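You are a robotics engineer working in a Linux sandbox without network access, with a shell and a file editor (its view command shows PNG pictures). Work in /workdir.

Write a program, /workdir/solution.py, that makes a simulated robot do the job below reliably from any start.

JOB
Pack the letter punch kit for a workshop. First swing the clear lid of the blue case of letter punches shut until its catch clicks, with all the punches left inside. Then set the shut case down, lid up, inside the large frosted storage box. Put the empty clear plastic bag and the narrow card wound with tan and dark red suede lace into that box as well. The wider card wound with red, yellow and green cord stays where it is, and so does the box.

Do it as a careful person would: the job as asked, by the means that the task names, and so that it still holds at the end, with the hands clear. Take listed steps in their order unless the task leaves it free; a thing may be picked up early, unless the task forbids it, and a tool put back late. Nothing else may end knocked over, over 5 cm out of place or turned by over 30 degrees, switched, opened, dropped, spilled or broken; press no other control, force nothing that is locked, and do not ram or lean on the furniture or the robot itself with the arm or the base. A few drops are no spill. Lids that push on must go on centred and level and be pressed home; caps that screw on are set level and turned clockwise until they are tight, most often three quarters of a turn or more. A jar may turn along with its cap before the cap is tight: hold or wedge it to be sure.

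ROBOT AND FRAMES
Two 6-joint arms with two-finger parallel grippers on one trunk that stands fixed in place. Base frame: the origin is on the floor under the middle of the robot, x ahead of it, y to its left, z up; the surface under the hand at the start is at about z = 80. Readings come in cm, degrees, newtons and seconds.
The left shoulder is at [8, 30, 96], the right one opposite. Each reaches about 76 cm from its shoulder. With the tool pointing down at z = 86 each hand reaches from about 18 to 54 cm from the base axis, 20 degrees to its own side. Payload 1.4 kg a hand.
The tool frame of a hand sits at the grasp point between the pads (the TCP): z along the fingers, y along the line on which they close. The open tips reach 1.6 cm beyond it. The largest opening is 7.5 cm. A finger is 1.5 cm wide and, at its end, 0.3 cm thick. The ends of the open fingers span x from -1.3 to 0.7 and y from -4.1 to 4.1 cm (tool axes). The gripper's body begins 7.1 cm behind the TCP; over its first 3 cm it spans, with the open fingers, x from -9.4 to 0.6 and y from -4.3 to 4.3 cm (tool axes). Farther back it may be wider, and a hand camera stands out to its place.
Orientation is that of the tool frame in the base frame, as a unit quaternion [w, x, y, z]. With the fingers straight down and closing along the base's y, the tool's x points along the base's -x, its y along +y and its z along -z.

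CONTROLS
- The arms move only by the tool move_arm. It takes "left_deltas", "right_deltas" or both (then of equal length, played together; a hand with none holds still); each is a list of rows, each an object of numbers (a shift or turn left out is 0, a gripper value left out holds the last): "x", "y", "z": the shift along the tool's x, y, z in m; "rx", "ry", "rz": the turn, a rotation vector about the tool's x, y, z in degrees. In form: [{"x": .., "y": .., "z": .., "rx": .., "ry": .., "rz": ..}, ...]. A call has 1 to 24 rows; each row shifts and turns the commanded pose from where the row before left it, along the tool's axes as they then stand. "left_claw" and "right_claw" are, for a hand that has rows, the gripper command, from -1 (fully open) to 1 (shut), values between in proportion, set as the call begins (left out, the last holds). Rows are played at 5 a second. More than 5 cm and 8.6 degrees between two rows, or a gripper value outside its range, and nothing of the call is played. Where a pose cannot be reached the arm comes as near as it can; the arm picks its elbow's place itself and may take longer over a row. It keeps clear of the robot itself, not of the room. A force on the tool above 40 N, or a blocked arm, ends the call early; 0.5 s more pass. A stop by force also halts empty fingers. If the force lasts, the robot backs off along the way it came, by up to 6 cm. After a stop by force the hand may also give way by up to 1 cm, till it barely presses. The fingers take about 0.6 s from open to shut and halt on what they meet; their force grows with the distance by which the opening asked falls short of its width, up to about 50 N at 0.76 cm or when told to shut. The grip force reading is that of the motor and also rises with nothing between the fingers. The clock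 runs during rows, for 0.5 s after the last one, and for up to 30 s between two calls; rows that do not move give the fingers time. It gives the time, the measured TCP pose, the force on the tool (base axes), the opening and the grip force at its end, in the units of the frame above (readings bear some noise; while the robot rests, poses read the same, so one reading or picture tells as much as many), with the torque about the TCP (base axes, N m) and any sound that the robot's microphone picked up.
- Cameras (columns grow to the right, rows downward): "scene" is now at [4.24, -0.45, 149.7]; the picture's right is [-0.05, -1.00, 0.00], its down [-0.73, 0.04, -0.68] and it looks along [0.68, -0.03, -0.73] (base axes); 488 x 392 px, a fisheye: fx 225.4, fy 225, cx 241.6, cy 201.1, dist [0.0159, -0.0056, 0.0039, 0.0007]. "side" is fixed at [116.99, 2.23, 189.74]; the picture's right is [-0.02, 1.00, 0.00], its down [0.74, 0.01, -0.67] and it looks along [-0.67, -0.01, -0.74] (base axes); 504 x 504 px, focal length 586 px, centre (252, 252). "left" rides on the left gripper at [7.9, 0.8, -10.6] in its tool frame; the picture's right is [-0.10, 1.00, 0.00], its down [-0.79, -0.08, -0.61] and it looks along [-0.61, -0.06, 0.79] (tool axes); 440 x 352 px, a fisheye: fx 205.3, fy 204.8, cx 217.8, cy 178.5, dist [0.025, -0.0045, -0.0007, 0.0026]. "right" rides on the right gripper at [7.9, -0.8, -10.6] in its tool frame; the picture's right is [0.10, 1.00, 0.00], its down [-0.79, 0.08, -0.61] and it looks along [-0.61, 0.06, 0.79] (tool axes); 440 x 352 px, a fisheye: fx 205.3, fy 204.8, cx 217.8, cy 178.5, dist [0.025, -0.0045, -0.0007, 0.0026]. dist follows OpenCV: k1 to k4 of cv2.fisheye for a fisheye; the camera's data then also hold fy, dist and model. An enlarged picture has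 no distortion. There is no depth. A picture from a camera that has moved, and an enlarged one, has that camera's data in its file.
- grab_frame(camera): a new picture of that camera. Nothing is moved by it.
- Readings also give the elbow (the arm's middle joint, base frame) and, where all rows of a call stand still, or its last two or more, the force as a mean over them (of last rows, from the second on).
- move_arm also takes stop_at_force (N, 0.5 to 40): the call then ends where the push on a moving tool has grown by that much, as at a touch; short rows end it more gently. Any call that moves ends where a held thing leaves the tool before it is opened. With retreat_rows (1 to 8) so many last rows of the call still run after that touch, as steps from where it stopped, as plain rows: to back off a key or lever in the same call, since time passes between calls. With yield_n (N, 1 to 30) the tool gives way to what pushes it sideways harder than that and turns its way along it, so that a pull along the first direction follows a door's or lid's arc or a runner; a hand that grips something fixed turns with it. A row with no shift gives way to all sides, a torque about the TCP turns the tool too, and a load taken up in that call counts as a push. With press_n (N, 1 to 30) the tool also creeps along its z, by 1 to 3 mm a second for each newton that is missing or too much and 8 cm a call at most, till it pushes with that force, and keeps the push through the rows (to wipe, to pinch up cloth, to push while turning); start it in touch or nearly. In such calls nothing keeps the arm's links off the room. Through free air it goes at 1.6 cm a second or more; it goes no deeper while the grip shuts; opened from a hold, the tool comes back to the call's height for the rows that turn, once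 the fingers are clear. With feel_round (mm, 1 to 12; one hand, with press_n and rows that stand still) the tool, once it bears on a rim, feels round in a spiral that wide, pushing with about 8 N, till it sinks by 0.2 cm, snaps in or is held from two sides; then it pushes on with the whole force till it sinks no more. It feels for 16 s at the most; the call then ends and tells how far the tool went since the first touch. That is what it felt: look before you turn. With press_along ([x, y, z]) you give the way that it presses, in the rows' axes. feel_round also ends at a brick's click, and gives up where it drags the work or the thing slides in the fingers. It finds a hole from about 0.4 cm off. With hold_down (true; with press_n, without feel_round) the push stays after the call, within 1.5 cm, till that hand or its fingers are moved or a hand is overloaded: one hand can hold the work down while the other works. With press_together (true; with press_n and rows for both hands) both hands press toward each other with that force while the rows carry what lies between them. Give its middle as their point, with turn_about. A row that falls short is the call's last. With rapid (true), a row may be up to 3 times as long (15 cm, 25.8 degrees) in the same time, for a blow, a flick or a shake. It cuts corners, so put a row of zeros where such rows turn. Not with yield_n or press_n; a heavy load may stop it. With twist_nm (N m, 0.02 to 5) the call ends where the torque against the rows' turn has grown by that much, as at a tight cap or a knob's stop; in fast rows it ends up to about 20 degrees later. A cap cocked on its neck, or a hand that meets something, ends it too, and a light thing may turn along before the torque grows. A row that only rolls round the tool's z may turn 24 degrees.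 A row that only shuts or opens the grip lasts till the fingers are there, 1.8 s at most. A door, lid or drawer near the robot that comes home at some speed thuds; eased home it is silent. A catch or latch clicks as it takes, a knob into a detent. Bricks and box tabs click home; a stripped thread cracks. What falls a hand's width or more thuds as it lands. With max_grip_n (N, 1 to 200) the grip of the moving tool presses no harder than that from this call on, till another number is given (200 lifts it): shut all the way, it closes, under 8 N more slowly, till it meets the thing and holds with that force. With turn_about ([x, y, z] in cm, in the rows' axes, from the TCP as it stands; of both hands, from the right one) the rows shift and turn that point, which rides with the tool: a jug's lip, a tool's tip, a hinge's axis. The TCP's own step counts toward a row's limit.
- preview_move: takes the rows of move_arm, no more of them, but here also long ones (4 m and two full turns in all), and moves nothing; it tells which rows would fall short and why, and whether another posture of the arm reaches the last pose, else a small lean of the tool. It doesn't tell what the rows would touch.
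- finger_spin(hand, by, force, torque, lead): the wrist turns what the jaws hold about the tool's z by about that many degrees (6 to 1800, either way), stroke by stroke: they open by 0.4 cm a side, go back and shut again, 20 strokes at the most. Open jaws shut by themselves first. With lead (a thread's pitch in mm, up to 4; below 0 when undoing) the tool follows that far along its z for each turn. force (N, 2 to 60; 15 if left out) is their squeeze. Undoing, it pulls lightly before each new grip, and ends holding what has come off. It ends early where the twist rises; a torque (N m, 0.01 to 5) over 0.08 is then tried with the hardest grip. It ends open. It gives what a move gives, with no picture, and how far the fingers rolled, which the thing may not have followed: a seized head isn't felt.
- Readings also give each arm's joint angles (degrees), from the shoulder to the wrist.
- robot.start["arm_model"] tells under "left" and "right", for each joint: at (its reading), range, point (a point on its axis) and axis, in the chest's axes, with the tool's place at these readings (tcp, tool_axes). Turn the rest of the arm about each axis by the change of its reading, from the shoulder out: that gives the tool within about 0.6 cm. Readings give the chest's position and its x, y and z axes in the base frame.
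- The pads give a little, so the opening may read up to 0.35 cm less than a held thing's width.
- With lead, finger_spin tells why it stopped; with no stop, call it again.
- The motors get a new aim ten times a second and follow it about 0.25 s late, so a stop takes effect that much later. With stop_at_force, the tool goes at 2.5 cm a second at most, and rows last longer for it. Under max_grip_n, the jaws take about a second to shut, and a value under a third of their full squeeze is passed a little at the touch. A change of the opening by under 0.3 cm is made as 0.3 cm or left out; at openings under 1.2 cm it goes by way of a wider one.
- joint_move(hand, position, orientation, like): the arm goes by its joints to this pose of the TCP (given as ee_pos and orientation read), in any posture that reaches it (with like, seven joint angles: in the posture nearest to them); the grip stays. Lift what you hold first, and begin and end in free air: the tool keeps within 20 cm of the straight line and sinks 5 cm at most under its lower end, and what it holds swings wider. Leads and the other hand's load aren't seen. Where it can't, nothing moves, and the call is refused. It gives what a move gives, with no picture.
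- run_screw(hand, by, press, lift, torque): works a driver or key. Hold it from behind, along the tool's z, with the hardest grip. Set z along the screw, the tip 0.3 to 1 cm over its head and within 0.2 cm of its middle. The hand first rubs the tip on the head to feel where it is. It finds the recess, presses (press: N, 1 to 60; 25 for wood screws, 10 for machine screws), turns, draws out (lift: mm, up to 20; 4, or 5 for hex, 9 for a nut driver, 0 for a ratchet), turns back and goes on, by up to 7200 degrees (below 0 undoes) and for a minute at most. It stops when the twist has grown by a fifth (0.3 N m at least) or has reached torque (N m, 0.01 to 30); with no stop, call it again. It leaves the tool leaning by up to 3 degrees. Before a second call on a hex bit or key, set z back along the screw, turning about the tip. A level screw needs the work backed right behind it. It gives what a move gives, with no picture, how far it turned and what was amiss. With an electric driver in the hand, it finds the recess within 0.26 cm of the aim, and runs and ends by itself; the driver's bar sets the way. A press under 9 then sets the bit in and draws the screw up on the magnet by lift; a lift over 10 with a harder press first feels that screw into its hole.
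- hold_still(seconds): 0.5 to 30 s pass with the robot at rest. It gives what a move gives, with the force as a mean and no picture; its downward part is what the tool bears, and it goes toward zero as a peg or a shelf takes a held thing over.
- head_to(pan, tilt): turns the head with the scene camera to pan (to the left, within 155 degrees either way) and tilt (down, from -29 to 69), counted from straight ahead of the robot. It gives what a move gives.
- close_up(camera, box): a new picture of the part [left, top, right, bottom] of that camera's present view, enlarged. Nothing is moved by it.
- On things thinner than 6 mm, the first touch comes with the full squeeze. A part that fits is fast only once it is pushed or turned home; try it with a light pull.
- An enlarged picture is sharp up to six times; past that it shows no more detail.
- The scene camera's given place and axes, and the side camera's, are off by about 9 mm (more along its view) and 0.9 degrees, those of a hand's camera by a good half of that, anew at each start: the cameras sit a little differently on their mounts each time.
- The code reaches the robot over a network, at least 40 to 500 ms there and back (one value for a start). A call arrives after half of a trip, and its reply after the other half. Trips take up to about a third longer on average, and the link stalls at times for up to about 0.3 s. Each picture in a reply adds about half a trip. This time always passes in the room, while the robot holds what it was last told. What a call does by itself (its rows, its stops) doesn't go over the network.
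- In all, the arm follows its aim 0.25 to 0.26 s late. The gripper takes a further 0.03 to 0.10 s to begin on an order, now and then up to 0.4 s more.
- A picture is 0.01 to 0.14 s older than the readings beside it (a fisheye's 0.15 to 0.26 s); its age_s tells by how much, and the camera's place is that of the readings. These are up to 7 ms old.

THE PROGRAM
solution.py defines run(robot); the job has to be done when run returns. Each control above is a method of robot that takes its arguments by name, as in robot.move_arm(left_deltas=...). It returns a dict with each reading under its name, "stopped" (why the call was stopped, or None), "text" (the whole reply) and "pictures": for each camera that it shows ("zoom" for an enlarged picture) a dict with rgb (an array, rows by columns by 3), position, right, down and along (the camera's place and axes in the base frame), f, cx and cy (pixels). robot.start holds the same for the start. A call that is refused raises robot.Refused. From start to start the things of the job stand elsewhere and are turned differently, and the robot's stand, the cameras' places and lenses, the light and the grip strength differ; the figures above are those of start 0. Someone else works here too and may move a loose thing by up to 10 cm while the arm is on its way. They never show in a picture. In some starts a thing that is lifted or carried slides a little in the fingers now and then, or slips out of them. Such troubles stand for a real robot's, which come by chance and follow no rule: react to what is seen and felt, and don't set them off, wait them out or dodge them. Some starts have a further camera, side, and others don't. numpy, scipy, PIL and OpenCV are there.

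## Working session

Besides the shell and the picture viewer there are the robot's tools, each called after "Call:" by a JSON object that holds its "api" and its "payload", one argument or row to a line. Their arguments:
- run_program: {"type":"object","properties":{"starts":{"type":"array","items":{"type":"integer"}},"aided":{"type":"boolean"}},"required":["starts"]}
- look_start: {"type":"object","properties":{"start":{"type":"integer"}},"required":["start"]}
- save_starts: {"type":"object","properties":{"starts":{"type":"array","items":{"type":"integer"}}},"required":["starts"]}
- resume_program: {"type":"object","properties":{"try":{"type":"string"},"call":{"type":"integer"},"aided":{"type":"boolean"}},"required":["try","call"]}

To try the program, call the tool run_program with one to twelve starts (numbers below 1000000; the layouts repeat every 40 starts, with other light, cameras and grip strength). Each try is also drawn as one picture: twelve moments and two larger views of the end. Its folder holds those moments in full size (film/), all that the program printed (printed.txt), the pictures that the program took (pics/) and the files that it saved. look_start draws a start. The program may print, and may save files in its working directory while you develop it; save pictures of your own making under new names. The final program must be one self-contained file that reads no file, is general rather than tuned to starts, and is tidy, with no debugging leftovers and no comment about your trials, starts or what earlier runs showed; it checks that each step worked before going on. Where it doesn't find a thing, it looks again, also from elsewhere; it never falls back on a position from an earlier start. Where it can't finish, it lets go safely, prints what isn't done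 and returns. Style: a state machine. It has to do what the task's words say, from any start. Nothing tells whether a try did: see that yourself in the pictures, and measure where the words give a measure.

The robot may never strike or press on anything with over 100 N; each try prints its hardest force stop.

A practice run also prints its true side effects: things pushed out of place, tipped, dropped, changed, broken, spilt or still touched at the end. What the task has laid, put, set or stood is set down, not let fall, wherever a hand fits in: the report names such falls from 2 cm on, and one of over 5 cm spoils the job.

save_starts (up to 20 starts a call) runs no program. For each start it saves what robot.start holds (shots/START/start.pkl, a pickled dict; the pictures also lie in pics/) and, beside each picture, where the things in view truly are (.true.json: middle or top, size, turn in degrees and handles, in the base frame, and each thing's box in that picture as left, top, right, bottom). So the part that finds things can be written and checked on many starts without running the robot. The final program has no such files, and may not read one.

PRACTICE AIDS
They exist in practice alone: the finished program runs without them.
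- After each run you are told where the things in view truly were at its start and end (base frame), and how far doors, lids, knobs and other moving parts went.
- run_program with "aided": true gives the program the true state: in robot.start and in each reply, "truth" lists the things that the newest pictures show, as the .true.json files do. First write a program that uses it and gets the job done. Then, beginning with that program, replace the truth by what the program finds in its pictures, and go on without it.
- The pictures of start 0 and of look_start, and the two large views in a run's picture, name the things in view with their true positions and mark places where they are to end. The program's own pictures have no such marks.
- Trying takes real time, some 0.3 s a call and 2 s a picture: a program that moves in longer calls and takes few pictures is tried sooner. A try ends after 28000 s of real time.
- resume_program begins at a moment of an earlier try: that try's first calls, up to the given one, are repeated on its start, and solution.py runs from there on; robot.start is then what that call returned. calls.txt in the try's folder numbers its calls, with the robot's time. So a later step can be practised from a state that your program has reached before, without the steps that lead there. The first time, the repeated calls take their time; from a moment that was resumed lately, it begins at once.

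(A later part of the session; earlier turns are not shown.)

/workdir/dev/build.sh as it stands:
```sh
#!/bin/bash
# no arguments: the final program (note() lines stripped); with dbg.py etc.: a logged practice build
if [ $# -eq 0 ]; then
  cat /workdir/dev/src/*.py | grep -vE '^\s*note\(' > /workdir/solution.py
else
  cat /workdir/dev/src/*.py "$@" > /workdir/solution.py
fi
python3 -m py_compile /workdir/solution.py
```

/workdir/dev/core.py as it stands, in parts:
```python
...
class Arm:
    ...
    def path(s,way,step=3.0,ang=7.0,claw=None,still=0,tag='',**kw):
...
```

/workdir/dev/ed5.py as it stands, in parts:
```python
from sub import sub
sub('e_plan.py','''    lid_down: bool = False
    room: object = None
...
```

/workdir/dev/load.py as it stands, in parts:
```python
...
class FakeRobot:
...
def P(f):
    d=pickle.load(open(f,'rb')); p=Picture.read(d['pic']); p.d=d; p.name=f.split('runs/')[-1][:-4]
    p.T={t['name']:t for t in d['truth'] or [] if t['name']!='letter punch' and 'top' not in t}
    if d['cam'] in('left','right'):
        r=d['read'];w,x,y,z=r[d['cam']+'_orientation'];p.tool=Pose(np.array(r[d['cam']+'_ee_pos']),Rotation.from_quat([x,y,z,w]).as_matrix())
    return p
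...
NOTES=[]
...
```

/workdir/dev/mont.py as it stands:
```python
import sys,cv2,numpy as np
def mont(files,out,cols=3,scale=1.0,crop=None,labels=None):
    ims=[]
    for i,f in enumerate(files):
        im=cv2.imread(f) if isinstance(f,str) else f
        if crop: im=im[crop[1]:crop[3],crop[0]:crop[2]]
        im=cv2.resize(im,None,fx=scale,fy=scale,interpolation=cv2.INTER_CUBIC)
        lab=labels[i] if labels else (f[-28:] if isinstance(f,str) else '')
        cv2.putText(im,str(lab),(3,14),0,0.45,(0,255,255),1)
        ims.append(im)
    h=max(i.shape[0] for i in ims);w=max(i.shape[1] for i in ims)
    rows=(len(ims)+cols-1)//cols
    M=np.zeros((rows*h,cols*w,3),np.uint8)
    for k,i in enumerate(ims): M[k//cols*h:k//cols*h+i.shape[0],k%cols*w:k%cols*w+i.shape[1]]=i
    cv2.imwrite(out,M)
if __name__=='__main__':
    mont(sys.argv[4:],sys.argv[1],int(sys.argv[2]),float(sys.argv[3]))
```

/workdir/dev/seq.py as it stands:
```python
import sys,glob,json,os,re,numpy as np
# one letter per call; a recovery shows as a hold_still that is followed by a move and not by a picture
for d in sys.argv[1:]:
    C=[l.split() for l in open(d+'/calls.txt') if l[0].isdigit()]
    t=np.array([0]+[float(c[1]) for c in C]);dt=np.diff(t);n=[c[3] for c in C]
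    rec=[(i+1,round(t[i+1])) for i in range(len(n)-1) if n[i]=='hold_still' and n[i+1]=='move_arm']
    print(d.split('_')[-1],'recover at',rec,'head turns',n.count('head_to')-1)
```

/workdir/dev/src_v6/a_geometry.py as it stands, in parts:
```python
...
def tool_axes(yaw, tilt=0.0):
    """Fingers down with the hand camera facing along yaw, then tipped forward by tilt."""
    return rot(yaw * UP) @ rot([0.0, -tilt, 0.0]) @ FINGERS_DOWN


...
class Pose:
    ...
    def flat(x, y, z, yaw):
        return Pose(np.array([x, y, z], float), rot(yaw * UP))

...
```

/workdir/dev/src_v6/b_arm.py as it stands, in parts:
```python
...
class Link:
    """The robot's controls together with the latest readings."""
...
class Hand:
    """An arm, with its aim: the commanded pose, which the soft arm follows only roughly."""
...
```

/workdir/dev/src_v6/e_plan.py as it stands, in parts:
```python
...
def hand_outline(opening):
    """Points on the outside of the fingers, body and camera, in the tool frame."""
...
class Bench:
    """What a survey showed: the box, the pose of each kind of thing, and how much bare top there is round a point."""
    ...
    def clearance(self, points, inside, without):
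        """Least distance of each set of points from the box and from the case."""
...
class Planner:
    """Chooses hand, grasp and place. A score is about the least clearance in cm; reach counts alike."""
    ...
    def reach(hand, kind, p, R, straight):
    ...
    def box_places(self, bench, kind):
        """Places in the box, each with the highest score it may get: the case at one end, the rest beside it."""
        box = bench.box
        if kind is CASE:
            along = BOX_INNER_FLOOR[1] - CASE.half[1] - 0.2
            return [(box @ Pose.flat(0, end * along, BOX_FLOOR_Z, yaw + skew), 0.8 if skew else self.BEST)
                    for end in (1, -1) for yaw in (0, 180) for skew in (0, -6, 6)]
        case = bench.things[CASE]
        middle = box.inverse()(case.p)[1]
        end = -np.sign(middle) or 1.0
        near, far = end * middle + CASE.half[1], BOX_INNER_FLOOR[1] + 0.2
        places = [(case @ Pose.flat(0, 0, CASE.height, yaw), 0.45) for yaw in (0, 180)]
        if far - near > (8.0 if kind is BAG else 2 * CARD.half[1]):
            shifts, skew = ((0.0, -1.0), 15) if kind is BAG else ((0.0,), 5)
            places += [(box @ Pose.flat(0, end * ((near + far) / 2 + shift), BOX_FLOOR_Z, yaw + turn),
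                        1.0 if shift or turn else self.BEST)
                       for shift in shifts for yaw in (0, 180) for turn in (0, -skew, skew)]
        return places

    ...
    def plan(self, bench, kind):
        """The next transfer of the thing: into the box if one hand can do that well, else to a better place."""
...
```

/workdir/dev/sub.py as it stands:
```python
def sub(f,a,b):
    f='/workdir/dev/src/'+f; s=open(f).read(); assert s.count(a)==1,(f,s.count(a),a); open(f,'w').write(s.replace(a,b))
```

Call:
{"api": "resume_program", "payload": {
  "try": "030_start208",
  "call": 72
}}

```text
start 208: the program ran to its end; ended at 163 s after 0 calls; force stops 0; side effects: punch case was dropped, not set down; letter punch case was let fall 8 cm into its place; picture: runs/035_start208/film.png
truly, at the start (base frame, cm): punch case lid middle [44.1, 0.0, 85.7], turned to 105.0 degrees (shut 0.0, open 105.0); letter punch case middle [37.3, 0.0, 81.4], turned -90.0 degrees; frosted storage box top [37.1, -28.7, 80.3], turned 102.0 degrees; clear cord bag middle [37.5, 19.0, 81.2]; frosted storage box middle [37.1, -28.7, 85.2], turned 102.0 degrees; suede lace card middle [31.4, 43.2, 81.2], turned -143.0 degrees; letter punch middle [39.5, 7.5, 82.6], turned -90.0 degrees; letter punch middle [37.5, 7.5, 82.6], turned -90.0 degrees; letter punch middle [39.5, -7.5, 82.6], turned -90.0 degrees; letter punch middle [35.5, 7.5, 82.6], turned -90.0 degrees; letter punch middle [37.5, -7.5, 82.6], turned -90.0 degrees; letter punch middle [35.5, -7.5, 82.6], turned -90.0 degrees; copper ring middle [57.2, 44.5, 80.7], turned -90.0 degrees; letter punch middle [39.5, 6.0, 82.6], turned -90.0 degrees; letter punch middle [37.5, 6.0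, 82.6], turned -90.0 degrees; letter punch middle [39.5, -6.0, 82.6], turned -90.0 degrees
truly, at the end (base frame, cm): punch case lid middle [37.3, 0.6, 84.7], turned to -0.0 degrees (shut 0.0, open 105.0); letter punch case middle [37.1, 0.5, 81.4], turned -91.0 degrees; frosted storage box top [37.1, -28.7, 80.3], turned 102.0 degrees; clear cord bag middle [37.5, 19.0, 81.2]; frosted storage box middle [37.1, -28.7, 85.2], turned 102.0 degrees; suede lace card middle [31.4, 43.2, 81.2], turned -143.0 degrees; letter punch middle [37.3, 0.6, 82.6], turned -91.0 degrees; letter punch middle [37.3, -1.0, 82.6], turned -91.0 degrees; letter punch middle [39.3, 0.5, 82.6], turned -91.0 degrees; letter punch middle [37.3, 2.0, 82.6], turned -91.0 degrees; letter punch middle [39.3, -1.1, 82.6], turned -91.0 degrees; letter punch middle [35.3, 0.6, 82.6], turned -90.0 degrees; letter punch middle [35.3, -0.9, 82.6], turned -91.0 degrees; letter punch middle [37.3, -2.5, 82.6], turned -91.0 degrees; letter punch middle [39.3, 2.1, 82.6], turned -90.0 degrees; letter punch middle [35.3, 2.0, 82.6], turned -91.0 degrees
truly, parts that move: punch case lid turns from 0 (shut) to 105 (open) degrees: 105 at the start, -0 to 105 on the way, -0 at the end
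stopped: stopped in row 14 (right hand): the held thing left the tool; the commanded pose is now the measured one ['heard: thud']
{'left_ee_pos': [4.09, 53.73, 98.88], 'left_width': 0.0, 'left_finger_force': 41.3, 'right_ee_pos': [36.98, 0.61, 98.03], 'right_width': 0.0, 'right_finger_force': 40.3}
```

```bash
cd /workdir/dev; python3 - <<'E'
from sub import sub
sub('e_plan.py','''        """Places in the box, each with the highest score it may get: the case at one end, the rest beside it."""
''','''        """Places in the box, each with the highest score it may get.

        The case goes to one end; the rest goes beside it or, as a last resort, on its lid.
        """
''')
sub('e_plan.py','CASE.height, yaw), 0.45) for','CASE.height, yaw), 0.25) for')
E
./build.sh && awk 'length>120' ../solution.py | wc -l; diff final_v2.py ../solution.py; md5sum ../solution.py; cp ../solution.py final_v3.py
```

```text
0
882c882,885
<         """Places in the box, each with the highest score it may get: the case at one end, the rest beside it."""
---
>         """Places in the box, each with the highest score it may get.
> 
>         The case goes to one end; the rest goes beside it or, as a last resort, on its lid.
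>         """
892c895
<         places = [(case @ Pose.flat(0, 0, CASE.height, yaw), 0.45) for yaw in (0, 180)]
---
>         places = [(case @ Pose.flat(0, 0, CASE.height, yaw), 0.25) for yaw in (0, 180)]
4e784de03e4c200c6194031a74702af9  ../solution.py
```

Call:
{"api": "run_program", "payload": {
  "starts": [228,229,230,231,232,233,234,235,236,237,238,239]
}}

```text
start 228: the program ran to its end; ended at 471 s after 243 calls; force stops 0; side effects: none; picture: runs/036_start228/film.png
truly, at the start (base frame, cm): punch case lid middle [49.1, -15.0, 85.7], turned to 105.0 degrees (shut 0.0, open 105.0); letter punch case middle [42.3, -15.0, 81.4], turned -90.0 degrees; frosted storage box top [40.5, -53.9, 80.3], turned -72.0 degrees; clear cord bag middle [42.5, 4.0, 81.2]; frosted storage box middle [40.5, -53.9, 85.2], turned -72.0 degrees; suede lace card middle [48.3, 20.7, 81.2], turned 85.0 degrees; letter punch middle [40.5, -22.5, 82.6], turned -90.0 degrees; letter punch middle [42.5, -22.5, 82.6], turned -90.0 degrees; letter punch middle [44.5, -22.5, 82.6], turned -90.0 degrees; letter punch middle [40.5, -21.0, 82.6], turned -90.0 degrees; letter punch middle [42.5, -21.0, 82.6], turned -90.0 degrees; letter punch middle [44.5, -21.0, 82.6], turned -90.0 degrees; letter punch middle [40.5, -19.5, 82.6], turned -90.0 degrees; letter punch middle [42.5, -19.5, 82.6], turned -90.0 degrees; letter punch middle [44.5, -19.5, 82.6], turned -90.0 degrees; letter punch middle [40.5, -18.0, 82.6], turned -90.0 degrees
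truly, at the end (base frame, cm): punch case lid middle [38.6, -47.8, 85.1], turned to -0.0 degrees (shut 0.0, open 105.0); letter punch case middle [38.8, -47.7, 81.8], turned 107.0 degrees; frosted storage box top [40.5, -53.9, 80.3], turned -72.0 degrees; clear cord bag middle [45.9, -61.5, 80.9]; frosted storage box middle [40.5, -53.9, 85.2], turned -72.0 degrees; suede lace card middle [42.9, -62.8, 80.9], turned -154.0 degrees; letter punch middle [35.3, -44.0, 83.0], turned 107.0 degrees; letter punch middle [35.8, -45.5, 83.0], turned 107.0 degrees; letter punch middle [34.9, -42.6, 83.0], turned 107.0 degrees; letter punch middle [36.2, -46.9, 83.0], turned 107.0 degrees; letter punch middle [34.4, -41.2, 83.0], turned 107.0 degrees; letter punch middle [36.7, -48.3, 83.0], turned 107.0 degrees; letter punch middle [37.2, -49.8, 83.0], turned 108.0 degrees; letter punch middle [37.6, -51.2, 83.0], turned 108.0 degrees; letter punch middle [38.1, -52.6, 83.0], turned 108.0 degrees; letter punch middle [38.5, -54.1, 83.0], turned 108.0 degrees
truly, parts that move: punch case lid turns from 0 (shut) to 105 (open) degrees: 105 at the start, -0 to 105 on the way, -0 at the end; coil winder crank turns from 0 (shut) to 360 (open) degrees: 0 at the start, 0 to 0 on the way, 0 at the end; copper wire reel turns from 0 (shut) to 360 (open) degrees: 0 at the start, 0 to 0 on the way, 0 at the end; punch guide turns from 0 (shut) to 100 (open) degrees: -0 at the start, -0 to -0 on the way, -0 at the end; spray bottle trigger turns from 0 (shut) to 20 (open) degrees: -0 at the start, -0 to -0 on the way, -0 at the end
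The kit is packed.

start 229: the program ran to its end; ended at 430 s after 224 calls; force stops 0; side effects: none; picture: runs/036_start229/film.png
truly, at the start (base frame, cm): punch case lid middle [49.1, 0.0, 85.7], turned to 105.0 degrees (shut 0.0, open 105.0); letter punch case middle [42.3, 0.0, 81.4], turned -90.0 degrees; frosted storage box top [45.1, -43.3, 80.3], turned -95.0 degrees; clear cord bag middle [42.5, 19.0, 81.2]; frosted storage box middle [45.1, -43.3, 85.2], turned -95.0 degrees; suede lace card middle [35.3, 44.9, 81.2], turned 172.0 degrees; letter punch middle [40.5, 7.5, 82.6], turned -90.0 degrees; letter punch middle [42.5, 7.5, 82.6], turned -90.0 degrees; letter punch middle [44.5, 7.5, 82.6], turned -90.0 degrees; letter punch middle [40.5, 6.0, 82.6], turned -90.0 degrees; letter punch middle [42.5, 6.0, 82.6], turned -90.0 degrees; letter punch middle [40.5, -7.5, 82.6], turned -90.0 degrees; letter punch middle [44.5, 6.0, 82.6], turned -90.0 degrees; letter punch middle [42.5, -7.5, 82.6], turned -90.0 degrees; letter punch middle [40.5, 4.5, 82.6], turned -90.0 degrees; letter punch middle [42.5, 4.5, 82.6], turned -90.0 degrees
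truly, at the end (base frame, cm): punch case lid middle [44.8, -49.7, 85.1], turned to -0.0 degrees (shut 0.0, open 105.0); letter punch case middle [45.0, -49.6, 81.8], turned 86.0 degrees; frosted storage box top [45.1, -43.3, 80.3], turned -95.0 degrees; clear cord bag middle [46.1, -34.0, 80.8]; frosted storage box middle [45.1, -43.3, 85.2], turned -95.0 degrees; suede lace card middle [45.4, -34.4, 81.9], turned -10.0 degrees; letter punch middle [42.2, -57.0, 83.0], turned 86.0 degrees; letter punch middle [42.3, -55.5, 83.0], turned 86.0 degrees; letter punch middle [42.5, -54.0, 83.0], turned 86.0 degrees; letter punch middle [42.6, -52.5, 83.0], turned 86.0 degrees; letter punch middle [42.7, -51.0, 83.0], turned 86.0 degrees; letter punch middle [42.8, -49.5, 83.0], turned 86.0 degrees; letter punch middle [42.9, -48.0, 83.0], turned 86.0 degrees; letter punch middle [43.0, -46.5, 83.0], turned 86.0 degrees; letter punch middle [43.1, -45.0, 83.0], turned 86.0 degrees; letter punch middle [43.2, -43.5, 83.0], turned 86.0 degrees
truly, parts that move: punch case lid turns from 0 (shut) to 105 (open) degrees: 105 at the start, -0 to 105 on the way, -0 at the end; coil winder crank turns from 0 (shut) to 360 (open) degrees: 0 at the start, 0 to 0 on the way, 0 at the end; spray bottle trigger turns from 0 (shut) to 20 (open) degrees: -0 at the start, -0 to -0 on the way, -0 at the end; ultrasonic cleaner start key slides from 0 (shut) to 2 (open) mm: -0 at the start, -0 to -0 on the way, -0 at the end; copper wire reel turns from 0 (shut) to 360 (open) degrees: 0 at the start, 0 to 0 on the way, 0 at the end; punch guide turns from 0 (shut) to 100 (open) degrees: -0 at the start, -0 to -0 on the way, -0 at the end
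The kit is packed.

start 230: the program ran to its end; ended at 515 s after 269 calls; force stops 0; side effects: none; picture: runs/036_start230/film.png
truly, at the start (base frame, cm): punch case lid middle [54.1, 0.0, 85.7], turned to 105.0 degrees (shut 0.0, open 105.0); letter punch case middle [47.3, 0.0, 81.4], turned -90.0 degrees; frosted storage box top [45.2, -38.2, 80.3], turned -83.0 degrees; clear cord bag middle [47.5, 19.0, 81.2]; frosted storage box middle [45.2, -38.2, 85.2], turned -83.0 degrees; suede lace card middle [50.1, 43.1, 81.2], turned 21.0 degrees; letter punch middle [45.5, -7.5, 82.6], turned -90.0 degrees; letter punch middle [45.5, 7.5, 82.6], turned -90.0 degrees; letter punch middle [47.5, -7.5, 82.6], turned -90.0 degrees; letter punch middle [47.5, 7.5, 82.6], turned -90.0 degrees; letter punch middle [49.5, -7.5, 82.6], turned -90.0 degrees; letter punch middle [49.5, 7.5, 82.6], turned -90.0 degrees; letter punch middle [45.5, -6.0, 82.6], turned -90.0 degrees; letter punch middle [45.5, 6.0, 82.6], turned -90.0 degrees; letter punch middle [47.5, -6.0, 82.6], turned -90.0 degrees; letter punch middle [47.5, 6.0, 82.6], turned -90.0 degrees
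truly, at the end (base frame, cm): punch case lid middle [46.5, -43.8, 85.1], turned to -0.0 degrees (shut 0.0, open 105.0); letter punch case middle [46.7, -43.7, 81.8], turned 98.0 degrees; frosted storage box top [45.2, -38.2, 80.3], turned -83.0 degrees; clear cord bag middle [45.0, -32.3, 81.0]; frosted storage box middle [45.2, -38.2, 85.2], turned -83.0 degrees; suede lace card middle [44.1, -28.3, 81.8], turned 4.0 degrees; letter punch middle [44.9, -47.0, 83.0], turned 98.0 degrees; letter punch middle [45.1, -48.5, 83.0], turned 98.0 degrees; letter punch middle [44.7, -45.5, 83.0], turned 98.0 degrees; letter punch middle [45.4, -50.0, 83.0], turned 98.0 degrees; letter punch middle [44.5, -44.0, 83.0], turned 98.0 degrees; letter punch middle [45.6, -51.5, 83.0], turned 98.0 degrees; letter punch middle [44.3, -42.6, 83.0], turned 98.0 degrees; letter punch middle [44.1, -41.1, 83.0], turned 98.0 degrees; letter punch middle [43.9, -39.6, 83.0], turned 98.0 degrees; letter punch middle [43.7, -38.1, 83.0], turned 98.0 degrees
truly, parts that move: punch case lid turns from 0 (shut) to 105 (open) degrees: 105 at the start, -0 to 105 on the way, -0 at the end; coil winder crank turns from 0 (shut) to 360 (open) degrees: 0 at the start, 0 to 0 on the way, 0 at the end; copper wire reel turns from 0 (shut) to 360 (open) degrees: 0 at the start, 0 to 0 on the way, 0 at the end; spray bottle trigger turns from 0 (shut) to 20 (open) degrees: -0 at the start, -0 to -0 on the way, -0 at the end; ultrasonic cleaner start key slides from 0 (shut) to 2 (open) mm: -0 at the start, -0 to -0 on the way, -0 at the end
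The kit is packed.

start 231: the simulator could not run this start; take another

start 232: the program ran to its end; ended at 521 s after 264 calls; force stops 0; side effects: none; picture: runs/036_start232/film.png
truly, at the start (base frame, cm): punch case lid middle [54.1, 0.0, 85.7], turned to 105.0 degrees (shut 0.0, open 105.0); letter punch case middle [47.3, 0.0, 81.4], turned -90.0 degrees; frosted storage box top [46.9, -31.8, 80.3], turned -109.0 degrees; clear cord bag middle [47.5, 19.0, 81.2]; frosted storage box middle [46.9, -31.8, 85.2], turned -109.0 degrees; suede lace card middle [50.8, 41.1, 81.2], turned 105.0 degrees; letter punch middle [45.5, 7.5, 82.6], turned -90.0 degrees; letter punch middle [47.5, 7.5, 82.6], turned -90.0 degrees; letter punch middle [49.5, 7.5, 82.6], turned -90.0 degrees; letter punch middle [45.5, 6.0, 82.6], turned -90.0 degrees; letter punch middle [47.5, 6.0, 82.6], turned -90.0 degrees; letter punch middle [49.5, 6.0, 82.6], turned -90.0 degrees; letter punch middle [45.5, 4.5, 82.6], turned -90.0 degrees; letter punch middle [47.5, 4.5, 82.6], turned -90.0 degrees; letter punch middle [45.5, -7.5, 82.6], turned -90.0 degrees; letter punch middle [49.5, 4.5, 82.6], turned -90.0 degrees
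truly, at the end (base frame, cm): punch case lid middle [50.9, -26.0, 85.1], turned to -0.0 degrees (shut 0.0, open 105.0); letter punch case middle [50.7, -26.0, 81.8], turned -110.0 degrees; frosted storage box top [46.9, -31.8, 80.3], turned -109.0 degrees; clear cord bag middle [42.1, -40.6, 80.9]; frosted storage box middle [46.9, -31.8, 85.2], turned -109.0 degrees; suede lace card middle [43.3, -40.4, 82.0], turned 163.0 degrees
truly, parts that move: punch case lid turns from 0 (shut) to 105 (open) degrees: 105 at the start, -0 to 105 on the way, -0 at the end; coil winder crank turns from 0 (shut) to 360 (open) degrees: 0 at the start, 0 to 0 on the way, 0 at the end; copper wire reel turns from 0 (shut) to 360 (open) degrees: 0 at the start, 0 to 0 on the way, 0 at the end; spray bottle trigger turns from 0 (shut) to 20 (open) degrees: -0 at the start, -0 to -0 on the way, -0 at the end
The kit is packed.

start 233: the program ran to its end; ended at 484 s after 255 calls; force stops 0; side effects: none; picture: runs/036_start233/film.png
truly, at the start (base frame, cm): punch case lid middle [44.1, 10.0, 85.7], turned to 105.0 degrees (shut 0.0, open 105.0); letter punch case middle [37.3, 10.0, 81.4], turned -90.0 degrees; frosted storage box top [37.9, -26.0, 80.3], turned -81.0 degrees; clear cord bag middle [37.5, 29.0, 81.2]; frosted storage box middle [37.9, -26.0, 85.2], turned -81.0 degrees; suede lace card middle [36.4, 40.7, 81.2], turned -85.0 degrees; letter punch middle [39.5, 17.5, 82.6], turned -90.0 degrees; letter punch middle [37.5, 17.5, 82.6], turned -90.0 degrees; letter punch middle [35.5, 17.5, 82.6], turned -90.0 degrees; letter punch middle [39.5, 16.0, 82.6], turned -90.0 degrees; letter punch middle [37.5, 16.0, 82.6],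 turned -90.0 degrees; letter punch middle [35.5, 16.0, 82.6], turned -90.0 degrees; letter punch middle [39.5, 14.5, 82.6], turned -90.0 degrees; letter punch middle [37.5, 14.5, 82.6], turned -90.0 degrees; letter punch middle [35.5, 14.5, 82.6], turned -90.0 degrees; letter punch middle [39.5, 13.0, 82.6], turned -90.0 degrees
truly, at the end (base frame, cm): punch case lid middle [37.1, -19.8, 85.1], turned to -0.0 degrees (shut 0.0, open 105.0); letter punch case middle [36.9, -19.9, 81.8], turned -82.0 degrees; frosted storage box top [37.9, -26.0, 80.3], turned -81.0 degrees; clear cord bag middle [39.2, -34.6, 80.9]; frosted storage box middle [37.9, -26.0, 85.2], turned -81.0 degrees; suede lace card middle [39.7, -34.3, 82.0], turned -174.0 degrees; letter punch middle [36.1, -27.6, 83.0], turned -82.0 degrees; letter punch middle [35.9, -26.1, 83.0], turned -82.0 degrees; letter punch middle [35.7, -24.6, 83.0], turned -82.0 degrees
truly, parts that move: punch case lid turns from 0 (shut) to 105 (open) degrees: 105 at the start, -0 to 105 on the way, -0 at the end; coil winder crank turns from 0 (shut) to 360 (open) degrees: 0 at the start, 0 to 0 on the way, 0 at the end; copper wire reel turns from 0 (shut) to 360 (open) degrees: 0 at the start, 0 to 0 on the way, 0 at the end
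The kit is packed.

start 234: the program ran to its end; ended at 513 s after 252 calls; force stops 0; side effects: none; picture: runs/036_start234/film.png
truly, at the start (base frame, cm): punch case lid middle [49.1, 5.0, 85.7], turned to 105.0 degrees (shut 0.0, open 105.0); letter punch case middle [42.3, 5.0, 81.4], turned -90.0 degrees; frosted storage box top [39.3, -31.4, 80.3], turned 103.0 degrees; clear cord bag middle [42.5, 24.0, 81.2]; frosted storage box middle [39.3, -31.4, 85.2], turned 103.0 degrees; suede lace card middle [40.5, 50.1, 81.2], turned 49.0 degrees; letter punch middle [40.5, 12.5, 82.6], turned -90.0 degrees; letter punch middle [42.5, 12.5, 82.6], turned -90.0 degrees; letter punch middle [44.5, 12.5, 82.6], turned -90.0 degrees; letter punch middle [40.5, 11.0, 82.6], turned -90.0 degrees; letter punch middle [42.5, 11.0, 82.6], turned -90.0 degrees; letter punch middle [44.5, 11.0, 82.6], turned -90.0 degrees; letter punch middle [40.5, 9.5, 82.6], turned -90.0 degrees; letter punch middle [42.5, 9.5, 82.6], turned -90.0 degrees; letter punch middle [44.5, 9.5, 82.6], turned -90.0 degrees; letter punch middle [40.5, 8.0, 82.6], turned -90.0 degrees
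truly, at the end (base frame, cm): punch case lid middle [38.2, -25.5, 85.1], turned to -0.0 degrees (shut 0.0, open 105.0); letter punch case middle [38.1, -25.6, 81.8], turned -77.0 degrees; frosted storage box top [39.3, -31.4, 80.3], turned 103.0 degrees; clear cord bag middle [39.6, -39.7, 80.9]; frosted storage box middle [39.3, -31.4, 85.2], turned 103.0 degrees; suede lace card middle [40.2, -40.2, 82.2], turned -170.0 degrees; letter punch middle [37.9, -33.3, 83.0], turned -78.0 degrees; letter punch middle [37.6, -31.9, 83.0], turned -78.0 degrees; letter punch middle [37.3, -30.4, 83.0], turned -77.0 degrees; letter punch middle [37.0, -28.9, 83.0], turned -77.0 degrees; letter punch middle [39.9, -32.9, 83.0], turned -78.0 degrees; letter punch middle [36.6, -27.4, 83.0], turned -78.0 degrees; letter punch middle [39.6, -31.4, 83.0], turned -77.0 degrees; letter punch middle [36.3, -26.0, 83.0], turned -77.0 degrees; letter punch middle [39.3, -30.0, 83.0], turned -77.0 degrees; letter punch middle [38.9, -28.5, 83.0], turned -78.0 degrees
truly, parts that move: punch case lid turns from 0 (shut) to 105 (open) degrees: 105 at the start, -0 to 105 on the way, -0 at the end; coil winder crank turns from 0 (shut) to 360 (open) degrees: 0 at the start, 0 to 0 on the way, 0 at the end; copper wire reel turns from 0 (shut) to 360 (open) degrees: 0 at the start, 0 to 0 on the way, 0 at the end; spray bottle trigger turns from 0 (shut) to 20 (open) degrees: -0 at the start, -0 to -0 on the way, -0 at the end
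The kit is packed.

start 235: the program ran to its end; ended at 429 s after 220 calls; force stops 0; side effects: none; picture: runs/036_start235/film.png
truly, at the start (base frame, cm): punch case lid middle [44.1, 0.0, 85.7], turned to 105.0 degrees (shut 0.0, open 105.0); letter punch case middle [37.3, 0.0, 81.4], turned -90.0 degrees; frosted storage box top [37.1, -27.8, 80.3], turned -79.0 degrees; clear cord bag middle [37.5, 19.0, 81.2]; frosted storage box middle [37.1, -27.8, 85.2], turned -79.0 degrees; suede lace card middle [39.6, 31.5, 81.2], turned -101.0 degrees; letter punch middle [39.5, -7.5, 82.6], turned -90.0 degrees; letter punch middle [37.5, -7.5, 82.6], turned -90.0 degrees; letter punch middle [39.5, 7.5, 82.6], turned -90.0 degrees; letter punch middle [35.5, -7.5, 82.6], turned -90.0 degrees; letter punch middle [37.5, 7.5, 82.6], turned -90.0 degrees; letter punch middle [35.5, 7.5, 82.6], turned -90.0 degrees; copper ring middle [57.2, 44.5, 80.7], turned -90.0 degrees; letter punch middle [39.5, -6.0, 82.6], turned -90.0 degrees; letter punch middle [37.5, -6.0, 82.6], turned -90.0 degrees; letter punch middle [39.5, 6.0, 82.6], turned -90.0 degrees
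truly, at the end (base frame, cm): punch case lid middle [36.2, -21.3, 85.1], turned to -0.0 degrees (shut 0.0, open 105.0); letter punch case middle [36.3, -21.2, 81.8], turned 102.0 degrees; frosted storage box top [37.1, -27.7, 80.3], turned -79.0 degrees; clear cord bag middle [41.7, -36.1, 81.3]; frosted storage box middle [37.1, -27.7, 85.2], turned -79.0 degrees; suede lace card middle [38.6, -36.4, 81.7], turned 7.0 degrees; letter punch middle [35.7, -29.0, 83.0], turned 102.0 degrees; letter punch middle [35.4, -27.5, 83.0], turned 102.0 degrees; letter punch middle [35.1, -26.1, 83.0], turned 102.0 degrees; letter punch middle [34.8, -24.6, 83.0], turned 102.0 degrees; letter punch middle [34.5, -23.1, 83.0], turned 102.0 degrees
truly, parts that move: punch case lid turns from 0 (shut) to 105 (open) degrees: 105 at the start, -0 to 105 on the way, -0 at the end; coil winder crank turns from 0 (shut) to 360 (open) degrees: 0 at the start, 0 to 0 on the way, 0 at the end; copper wire reel turns from 0 (shut) to 360 (open) degrees: 0 at the start, 0 to 0 on the way, 0 at the end
The kit is packed.

start 236: the program ran to its end; ended at 487 s after 274 calls; force stops 0; side effects: none; picture: runs/036_start236/film.png
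truly, at the start (base frame, cm): punch case lid middle [49.1, 5.0, 85.7], turned to 105.0 degrees (shut 0.0, open 105.0); letter punch case middle [42.3, 5.0, 81.4], turned -90.0 degrees; frosted storage box top [45.2, -26.4, 80.3], turned 95.0 degrees; clear cord bag middle [42.5, 24.0, 81.2]; frosted storage box middle [45.2, -26.4, 85.2], turned 95.0 degrees; suede lace card middle [37.9, 49.1, 81.2], turned -125.0 degrees; letter punch middle [40.5, 12.5, 82.6], turned -90.0 degrees; letter punch middle [42.5, 12.5, 82.6], turned -90.0 degrees; letter punch middle [44.5, 12.5, 82.6], turned -90.0 degrees; letter punch middle [40.5, 11.0, 82.6], turned -90.0 degrees; letter punch middle [42.5, 11.0, 82.6], turned -90.0 degrees; letter punch middle [44.5, 11.0, 82.6], turned -90.0 degrees; letter punch middle [40.5, 9.5, 82.6], turned -90.0 degrees; letter punch middle [42.5, 9.5, 82.6], turned -90.0 degrees; letter punch middle [44.5, 9.5, 82.6], turned -90.0 degrees; letter punch middle [40.5, 8.0, 82.6], turned -90.0 degrees
truly, at the end (base frame, cm): punch case lid middle [45.4, -20.3, 85.1], turned to -0.0 degrees (shut 0.0, open 105.0); letter punch case middle [45.2, -20.3, 81.8], turned -85.0 degrees; frosted storage box top [45.2, -26.4, 80.3], turned 95.0 degrees; clear cord bag middle [49.6, -35.1, 81.0]; frosted storage box middle [45.2, -26.4, 85.2], turned 95.0 degrees; suede lace card middle [45.9, -35.9, 81.7], turned -173.0 degrees
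truly, parts that move: punch case lid turns from 0 (shut) to 105 (open) degrees: 105 at the start, -0 to 105 on the way, -0 at the end; coil winder crank turns from 0 (shut) to 360 (open) degrees: 0 at the start, 0 to 0 on the way, 0 at the end; copper wire reel turns from 0 (shut) to 360 (open) degrees: 0 at the start, 0 to 0 on the way, 0 at the end; punch guide turns from 0 (shut) to 100 (open) degrees: -0 at the start, -0 to -0 on the way, -0 at the end; spray bottle trigger turns from 0 (shut) to 20 (open) degrees: -0 at the start, -0 to -0 on the way, -0 at the end
The kit is packed.

start 237: the program ran to its end; ended at 571 s after 319 calls; force stops 0; side effects: none; picture: runs/036_start237/film.png
truly, at the start (base frame, cm): punch case lid middle [49.1, 5.0, 85.7], turned to 105.0 degrees (shut 0.0, open 105.0); letter punch case middle [42.3, 5.0, 81.4], turned -90.0 degrees; frosted storage box top [37.2, -22.7, 80.3], turned -86.0 degrees; clear cord bag middle [42.5, 24.0, 81.2]; frosted storage box middle [37.2, -22.7, 85.2], turned -86.0 degrees; suede lace card middle [48.4, 50.3, 81.2], turned -80.0 degrees; letter punch middle [40.5, 12.5, 82.6], turned -90.0 degrees; letter punch middle [42.5, 12.5, 82.6], turned -90.0 degrees; letter punch middle [44.5, 12.5, 82.6], turned -90.0 degrees; letter punch middle [40.5, 11.0, 82.6], turned -90.0 degrees; letter punch middle [42.5, 11.0, 82.6], turned -90.0 degrees; letter punch middle [44.5, 11.0, 82.6], turned -90.0 degrees; letter punch middle [40.5, 9.5, 82.6], turned -90.0 degrees; letter punch middle [42.5, 9.5, 82.6], turned -90.0 degrees; letter punch middle [44.5, 9.5, 82.6], turned -90.0 degrees; letter punch middle [40.5, 8.0, 82.6], turned -90.0 degrees
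truly, at the end (base frame, cm): punch case lid middle [37.0, -16.3, 85.1], turned to -0.0 degrees (shut 0.0, open 105.0); letter punch case middle [37.2, -16.3, 81.8], turned 93.0 degrees; frosted storage box top [37.2, -22.7, 80.3], turned -86.0 degrees; clear cord bag middle [36.3, -31.6, 80.8]; frosted storage box middle [37.2, -22.7, 85.2], turned -86.0 degrees; suede lace card middle [37.1, -31.6, 81.9], turned -179.0 degrees
truly, parts that move: punch case lid turns from 0 (shut) to 105 (open) degrees: 105 at the start, -0 to 105 on the way, -0 at the end; coil winder crank turns from 0 (shut) to 360 (open) degrees: 0 at the start, 0 to 0 on the way, 0 at the end; copper wire reel turns from 0 (shut) to 360 (open) degrees: 0 at the start, 0 to 0 on the way, 0 at the end; spray bottle trigger turns from 0 (shut) to 20 (open) degrees: -0 at the start, -0 to -0 on the way, -0 at the end; ultrasonic cleaner lid turns from 0 (shut) to 98 (open) degrees: -0 at the start, -0 to -0 on the way, -0 at the end
The kit is packed.

start 238: the program ran to its end; ended at 199 s after 93 calls; force stops 0; side effects: punch case was dropped, not set down; letter punch case was let fall 15 cm into its place; picture: runs/036_start238/film.png
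truly, at the start (base frame, cm): punch case lid middle [54.1, 0.0, 85.7], turned to 105.0 degrees (shut 0.0, open 105.0); letter punch case middle [47.3, 0.0, 81.4], turned -90.0 degrees; frosted storage box top [48.7, -32.0, 80.3], turned -97.0 degrees; clear cord bag middle [47.5, 19.0, 81.2]; frosted storage box middle [48.7, -32.0, 85.2], turned -97.0 degrees; suede lace card middle [43.7, 38.8, 81.2], turned -39.0 degrees; letter punch middle [45.5, 7.5, 82.6], turned -90.0 degrees; letter punch middle [47.5, 7.5, 82.6], turned -90.0 degrees; letter punch middle [49.5, 7.5, 82.6], turned -90.0 degrees; letter punch middle [45.5, 6.0, 82.6], turned -90.0 degrees; letter punch middle [47.5, 6.0, 82.6], turned -90.0 degrees; letter punch middle [49.5, 6.0, 82.6], turned -90.0 degrees; letter punch middle [45.5, 4.5, 82.6], turned -90.0 degrees; letter punch middle [47.5, 4.5, 82.6], turned -90.0 degrees; letter punch middle [45.5, -7.5, 82.6], turned -90.0 degrees; letter punch middle [49.5, 4.5, 82.6], turned -90.0 degrees
truly, at the end (base frame, cm): punch case lid middle [50.0, -8.5, 84.7], turned to -0.0 degrees (shut 0.0, open 105.0); letter punch case middle [49.8, -8.5, 81.4], turned -97.0 degrees; frosted storage box top [48.4, -33.9, 80.3], turned -96.0 degrees; clear cord bag middle [47.5, 19.0, 81.2]; frosted storage box middle [48.4, -33.9, 85.2], turned -96.0 degrees; suede lace card middle [43.7, 38.8, 81.2], turned -39.0 degrees
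truly, parts that move: punch case lid turns from 0 (shut) to 105 (open) degrees: 105 at the start, -0 to 105 on the way, -0 at the end; coil winder crank turns from 0 (shut) to 360 (open) degrees: 0 at the start, 0 to 0 on the way, 0 at the end
The case could not be moved.
Not done: the case was not seen in the box; the bag was not seen in the box; the card was not seen in the box

start 239: the program ran to its end; ended at 588 s after 326 calls; force stops 0; side effects: none; picture: runs/036_start239/film.png
truly, at the start (base frame, cm): punch case lid middle [49.1, 5.0, 85.7], turned to 105.0 degrees (shut 0.0, open 105.0); letter punch case middle [42.3, 5.0, 81.4], turned -90.0 degrees; frosted storage box top [39.8, -25.3, 80.3], turned -88.0 degrees; clear cord bag middle [42.5, 24.0, 81.2]; frosted storage box middle [39.8, -25.3, 85.2], turned -88.0 degrees; suede lace card middle [37.9, 48.1, 81.2], turned -123.0 degrees; letter punch middle [40.5, 12.5, 82.6], turned -90.0 degrees; letter punch middle [42.5, 12.5, 82.6], turned -90.0 degrees; letter punch middle [44.5, 12.5, 82.6], turned -90.0 degrees; letter punch middle [40.5, 11.0, 82.6], turned -90.0 degrees; letter punch middle [42.5, 11.0, 82.6], turned -90.0 degrees; letter punch middle [44.5, 11.0, 82.6], turned -90.0 degrees; letter punch middle [40.5, 9.5, 82.6], turned -90.0 degrees; letter punch middle [42.5, 9.5, 82.6], turned -90.0 degrees; letter punch middle [44.5, 9.5, 82.6], turned -90.0 degrees; letter punch middle [40.5, 8.0, 82.6], turned -90.0 degrees
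truly, at the end (base frame, cm): punch case lid middle [40.0, -19.4, 85.1], turned to -0.0 degrees (shut 0.0, open 105.0); letter punch case middle [40.2, -19.4, 81.8], turned 92.0 degrees; frosted storage box top [39.9, -25.3, 80.3], turned -87.0 degrees; clear cord bag middle [35.8, -34.4, 81.2]; frosted storage box middle [39.9, -25.3, 85.2], turned -87.0 degrees; suede lace card middle [39.9, -34.2, 81.7], turned -179.0 degrees
truly, parts that move: punch case lid turns from 0 (shut) to 105 (open) degrees: 105 at the start, -0 to 105 on the way, -0 at the end; coil winder crank turns from 0 (shut) to 360 (open) degrees: 0 at the start, 0 to 0 on the way, 0 at the end; copper wire reel turns from 0 (shut) to 360 (open) degrees: 0 at the start, 0 to 0 on the way, 0 at the end; spray bottle trigger turns from 0 (shut) to 20 (open) degrees: -0 at the start, -0 to -0 on the way, -0 at the end
The kit is packed.
```

```bash
cd /workdir; python3 dev/seq.py runs/036_*; tail -22 runs/036_start238/calls.txt | awk '{printf "%s:%s(%s) ", $1, substr($4,1,4), $2}'; echo; python3 - <<'E'
import sys,cv2,glob
sys.path.insert(0,'dev')
from mont import mont
a=sorted(glob.glob('runs/036_start238/pics/*.png'));b=sorted(glob.glob('runs/036_start228/pics/*.png'))
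print([f[-14:] for f in a[-9:]]);print([f[-14:] for f in b[-9:]])
sa=[f for f in a if 'scene' in f][-1];ia=a.index(sa)
sb=[f for f in b if 'scene' in f][-1];ib=b.index(sb)
fs=[a[ia+1],a[ia+2],b[ib+1],b[-1]]
mont([cv2.resize(cv2.imread(f),(520,380)) for f in fs],'view/a.png',2,1.0,labels=[f[14:] for f in fs])
E
```

```text
start228 recover at [(196, 378)] head turns 0
start229 recover at [] head turns 0
start230 recover at [] head turns 0
start232 recover at [] head turns 0
start233 recover at [] head turns 2
start234 recover at [] head turns 0
start235 recover at [] head turns 0
start236 recover at [] head turns 0
start237 recover at [] head turns 0
start238 recover at [(84, 176)] head turns 0
start239 recover at [] head turns 0
72:move(152.5) 73:move(154.3) 74:move(156.1) 75:move(157.8) 76:move(159.6) 77:move(161.1) 78:move(163.4) 79:move(167.2) 80:move(168.8) 81:hold(170.3) 82:clos(170.8) 83:move(173.7) 84:hold(175.7) 85:move(178.0) 86:move(180.4) 87:move(184.6) 88:move(188.7) 89:grab(189.2) 90:clos(189.8) 91:clos(193.3) 92:clos(195.6) 93:hold(199.2) 
['s/081_zoom.png', 's/085_zoom.png', 's/088_zoom.png', 's/092_zoom.png', 's/105_zoom.png', '/114_scene.png', 's/115_zoom.png', 's/116_zoom.png', 's/117_zoom.png']
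['/248_right.png', 's/249_zoom.png', 's/252_zoom.png', 's/255_zoom.png', 's/265_zoom.png', '/280_scene.png', 's/281_zoom.png', 's/282_zoom.png', 's/283_zoom.png']
```

View /workdir/view/a.png

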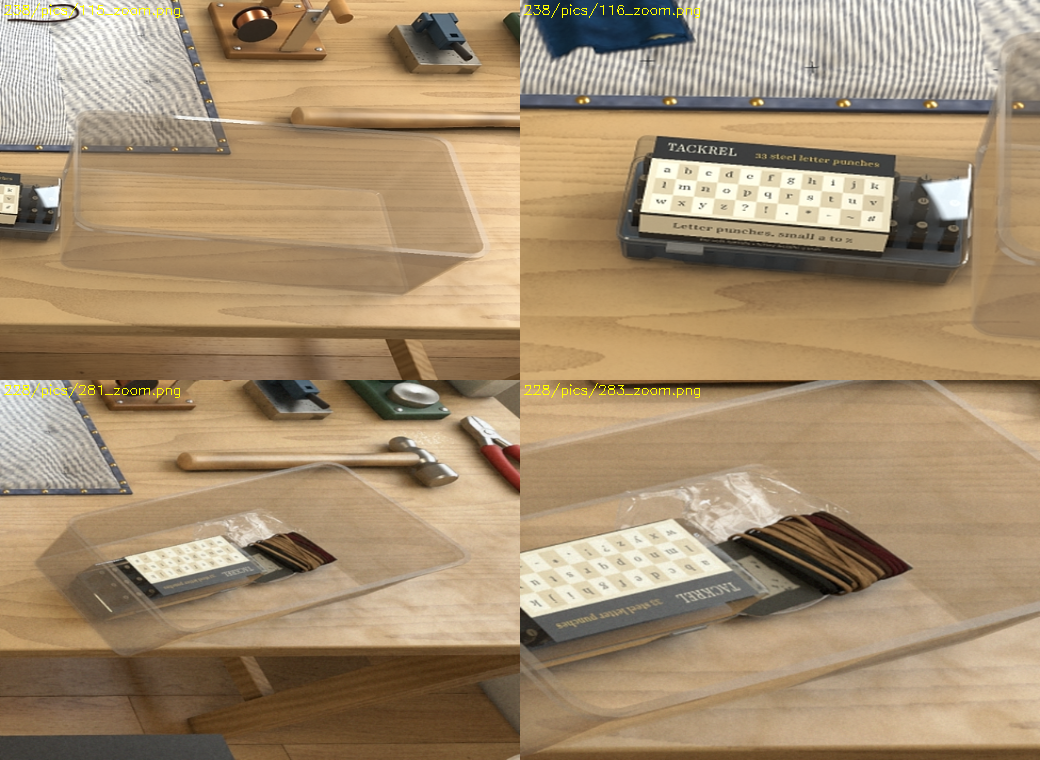

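```bash
cd /workdir
cd dev; cat > t_238.py <<'E'
from load import *
k=Link(FakeRobot(38));Hs=[Hand(k,'left'),Hand(k,'right')]
B=Bench(Pose.flat(48.4,-33.9,80,-6),{CASE:Pose.flat(50.0,-8.5,80,-7),BAG:Pose.flat(47.5,19,80,0),CARD:Pose.flat(43.7,38.8,80,-39)},True)
cx=47.3;B.room=lambda P:np.minimum(P[:,0]-(cx-14.5),cx+12.5-P[:,0])
pl=Planner(Hs);print(pl.plan(B,CASE),NOTES[-1])
src=B.things[CASE]
for h in Hs:
  for yaw in (90,-90):
    for y in (0,0.8,2,3,4,5):
        G=[(Pose(np.array([0,y,2.6]),tool_axes(yaw,t)),0.) for t in range(-15,45,5)]
        p=src([g.p for g,_ in G]);R=src.R@np.array([g.R for g,_ in G])
        r=pl.reach(h,CASE,p,R,6.05);c=B.clearance(hand_outline(7.5)@R.transpose(0,2,1)+p[:,None],False,CASE)
        print(h.side,yaw,y,'reach',r.round(1),'clear',c.round(1)) if y in (0,4) else 0
        print('    best',y,np.minimum(r,c).max().round(2))
E
python3 t_238.py | cut -c1-200
```

```text
Transfer(kind=Kind(name='case', half=(3.7, 8.5), height=5.65, grip_z=2.6, grip_y=(0.0, -0.8, 0.8), rolls=(0,), most_tilt=25, look=<load.Look object at 0x7f5add35af90>, clearances=(4.2, 2.7, 1.6, 0.8, 
       [-9.84807753e-01,  2.22044605e-16,  1.73648178e-01],
       [-1.73648178e-01,  0.00000000e+00, -9.84807753e-01]])), source=Pose(p=array([50. , -8.5, 80. ]), R=array([[ 0.99254615,  0.12186934,  0.        ],
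       [-0.12186934,  0.99254615,  0.        ],
       [ 0.        ,  0.        ,  1.        ]])), target=Pose(p=array([ 49.07943501, -27.43560768,  80.3       ]), R=array([[ 0.9945219 ,  0.10452846,  0.        ],
       [-0.10452846,  0.9945219 ,  0.        ],
       [ 0.        ,  0.        ,  1.        ]])), into_box=True, seen=None, shift=None, attempts=0, putting_back=False) ('plan', 'case', np.float64(0.3273383844197747), np.float64(0.3273383844197747)
left 90 0 reach [-0.3 -0.3 -0.5 -0.9 -1.3 -1.8 -2.2 -2.7 -3.2 -3.7 -4.3 -4.9] clear [ 4.   3.5  2.8  2.1  1.3  0.4 -0.5 -1.5 -2.5 -3.5 -4.3 -5.6]
    best 0 -0.33
    best 0.8 -0.33
    best 2 -0.33
    best 3 -0.33
left 90 4 reach [-0.3 -0.3 -0.6 -1.  -1.4 -1.8 -2.2 -2.7 -3.1 -3.6 -4.2 -4.7] clear [ 6.2  5.5  4.8  3.9  2.9  1.9  0.8 -0.4 -1.5 -2.  -2.3 -2.6]
    best 4 -0.33
    best 5 -0.31
left -90 0 reach [-1.9 -1.5 -1.1 -0.7 -0.3 -0.3 -0.3 -0.3 -0.3 -0.3 -0.3 -0.3] clear [-2.3 -1.9 -1.5 -1.  -0.5  0.1  0.7  1.4  2.1  2.9  3.8  4.7]
    best 0 -0.33
    best 0.8 -0.33
    best 2 -0.3
    best 3 -0.16
left -90 4 reach [-1.9 -1.5 -1.1 -0.8 -0.4 -0.3 -0.3 -0.3 -0.3 -0.3 -0.3 -0. ] clear [1.1 1.9 2.5 3.  3.5 4.1 4.7 5.4 6.1 6.9 7.8 8.7]
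    best 4 -0.03
    best 5 0.09
right 90 0 reach [-2.3 -1.9 -1.5 -1.1 -0.1  0.3  0.8  1.2  1.7  2.1  2.6  3. ] clear [ 4.   3.5  2.8  2.1  1.3  0.4 -0.5 -1.5 -2.5 -3.5 -4.3 -5.6]
    best 0 0.31
    best 0.8 0.14
    best 2 0.04
    best 3 0.14
right 90 4 reach [-2.3 -1.8 -1.4 -1.  -0.6 -0.3 -0.1  0.4  0.9  1.4  1.9  2.4] clear [ 6.2  5.5  4.8  3.9  2.9  1.9  0.8 -0.4 -1.5 -2.  -2.3 -2.6]
    best 4 -0.09
    best 5 0.13
right -90 0 reach [ 0.6  0.4  0.2 -0.1 -0.4 -0.7 -1.2 -3.2 -3.6 -4.1 -4.7 -5.2] clear [-2.3 -1.9 -1.5 -1.  -0.5  0.1  0.7  1.4  2.1  2.9  3.8  4.7]
    best 0 -0.49
    best 0.8 -0.23
    best 2 0.0
    best 3 -0.01
right -90 4 reach [-0.2 -0.4 -0.6 -0.8 -1.  -2.2 -2.7 -3.2 -3.7 -4.2 -4.8 -5.4] clear [1.1 1.9 2.5 3.  3.5 4.1 4.7 5.4 6.1 6.9 7.8 8.7]
    best 4 -0.2
    best 5 -0.38
```

```bash
cd /workdir/dev; head -c 1500 injA.py; echo ------; head -c 900 injB.py; echo -----; sed -n '60,133p' src/f_eyes.py | cut -c1-125 | grep -vE '^\s*$' | head -5; grep -n "def \|^class " src/f_eyes.py
```

```text
_done=Counter()
_sd=Job.set_down
def _drop(self):
    t=self.transfer
    if t.into_box and not _done[t.kind]:
        _done[t.kind]+=1
        goal=t.release_pose(); inward=(self.bench.box.p-t.target.p)*[1,1,0]*(0.3 if t.kind is CASE else 0)
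        t.hand.come_down(goal.moved(inward+(4.0+t.kind.sag)*UP),1.5)
        log('INJECT drop'); t.hand.grip(t.kind.release)
        return State.RECOVER
    return _sd(self)
Job.set_down=_drop
_sv=Eyes.survey
def _miss(self,camera,bench,last_box,expected):
    if camera is self.scene and _done['survey']<4:
        _done['survey']+=1
        if _done['survey']<4: return
        _sv(self,camera,bench,last_box,expected); bench.things.pop(CARD,None); bench.things.pop(CASE,None); bench.things.pop(BAG,None); bench.box=None; log('INJECT miss')
    else:
        _sv(self,camera,bench,last_box,expected)
        if camera is not self.scene: log('SEARCH gives',_fmt(bench.box),{k.name:_fmt(v) for k,v in bench.things.items()})
Eyes.survey=_miss
------

_done=Counter()
_ap=Job.approach
def _moved(self):
    t=self.transfer;_done[t.kind]+=1
    if _done[t.kind]==1: t.source=t.source.moved(np.array([-4.0,6.5,0]));log('INJECT moved before')
    return _ap(self)
Job.approach=_moved
_fh=Eyes.from_hand
def _late(self,hand,kind,guess,look,near):
    seen=_fh(self,hand,kind,guess,look,near)
    if seen is not None and not near and _done[kind]==2: log('INJECT moved late');seen=seen.moved(np.array([-4.0,4.0,0]))
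    return seen
Eyes.from_hand=_late
_sd=Job.set_down
def _short(self):
    t=self.transfer
    if t.into_box and t.kind is CASE and not _done['short']:
        _done['short']+=1;t.target=t.target.moved((self.bench.box.p-t.target.p)*[1,1,0]*0.55);log('INJECT short')
    return _sd(self)
Job.set_down=_short
-----
        fits = [fit_edges(replace(picture, camera=self.mount), Pose(np.array(start)), FINGER_EDGES, warmth,
                          (0.9, 0.5, 0.25, 0.15), (0.4, 0.4, 0.4, 0.6, 0.6, 0.6))
                for start in [(0.0, 0.0, 0.0), *product((-0.6, 0.6), repeat=3)]]
        fingers, _ = max(fits, key=lambda fit: fit[1])
        note("calibrated", _, fingers)
5:class Camera:
6:    def __init__(self, link, name):
10:    def placed(self, picture):
13:    def take(self, box=None):
16:    def whole(self):
20:    def zoom(self, pose, half, height):
29:    def label(self, case, slides=()):
42:class HandCamera(Camera):
43:    def __init__(self, hand):
48:    def placed(self, picture):
51:    def take(self, box=None):
55:    def calibrate(self):
68:def levelled(pose, pivot):
75:def seated(pose, picture, floor):
81:def match(look, picture, guess, reach, turn=180, close=False):
87:def match_shut_case(picture, guess):
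97:def match_box(picture, guess, reach, turn, tilts=False):
107:class Offsets:
110:    def __init__(self):
113:    def add(self, surveyed, seen):
117:    def at(self, pose):
121:    def expected(self, surveyed):
125:class Eyes:
126:    def __init__(self, link, hands):
134:    def survey(self, camera, bench, last_box, expected):
148:    def box(self, view, last):
149:        def guesses():
170:    def case(camera, view, bench, guesses):
186:    def card(camera, view, bench, guesses):
194:    def bag(self, _camera, view, bench, guesses):
196:        def free(points):
221:    def doubts(self, surveyed):
224:    def sidestep(self, surveyed):
229:    def first_look(self, hand, look, surveyed, guess):
250:    def closer_look(self, hand, look, guess, close):
265:    def box_from_hand(self, hand, surveyed):
275:    def box_moved(self, box):
283:    def case_in_hand(self, hand, grasp):
```

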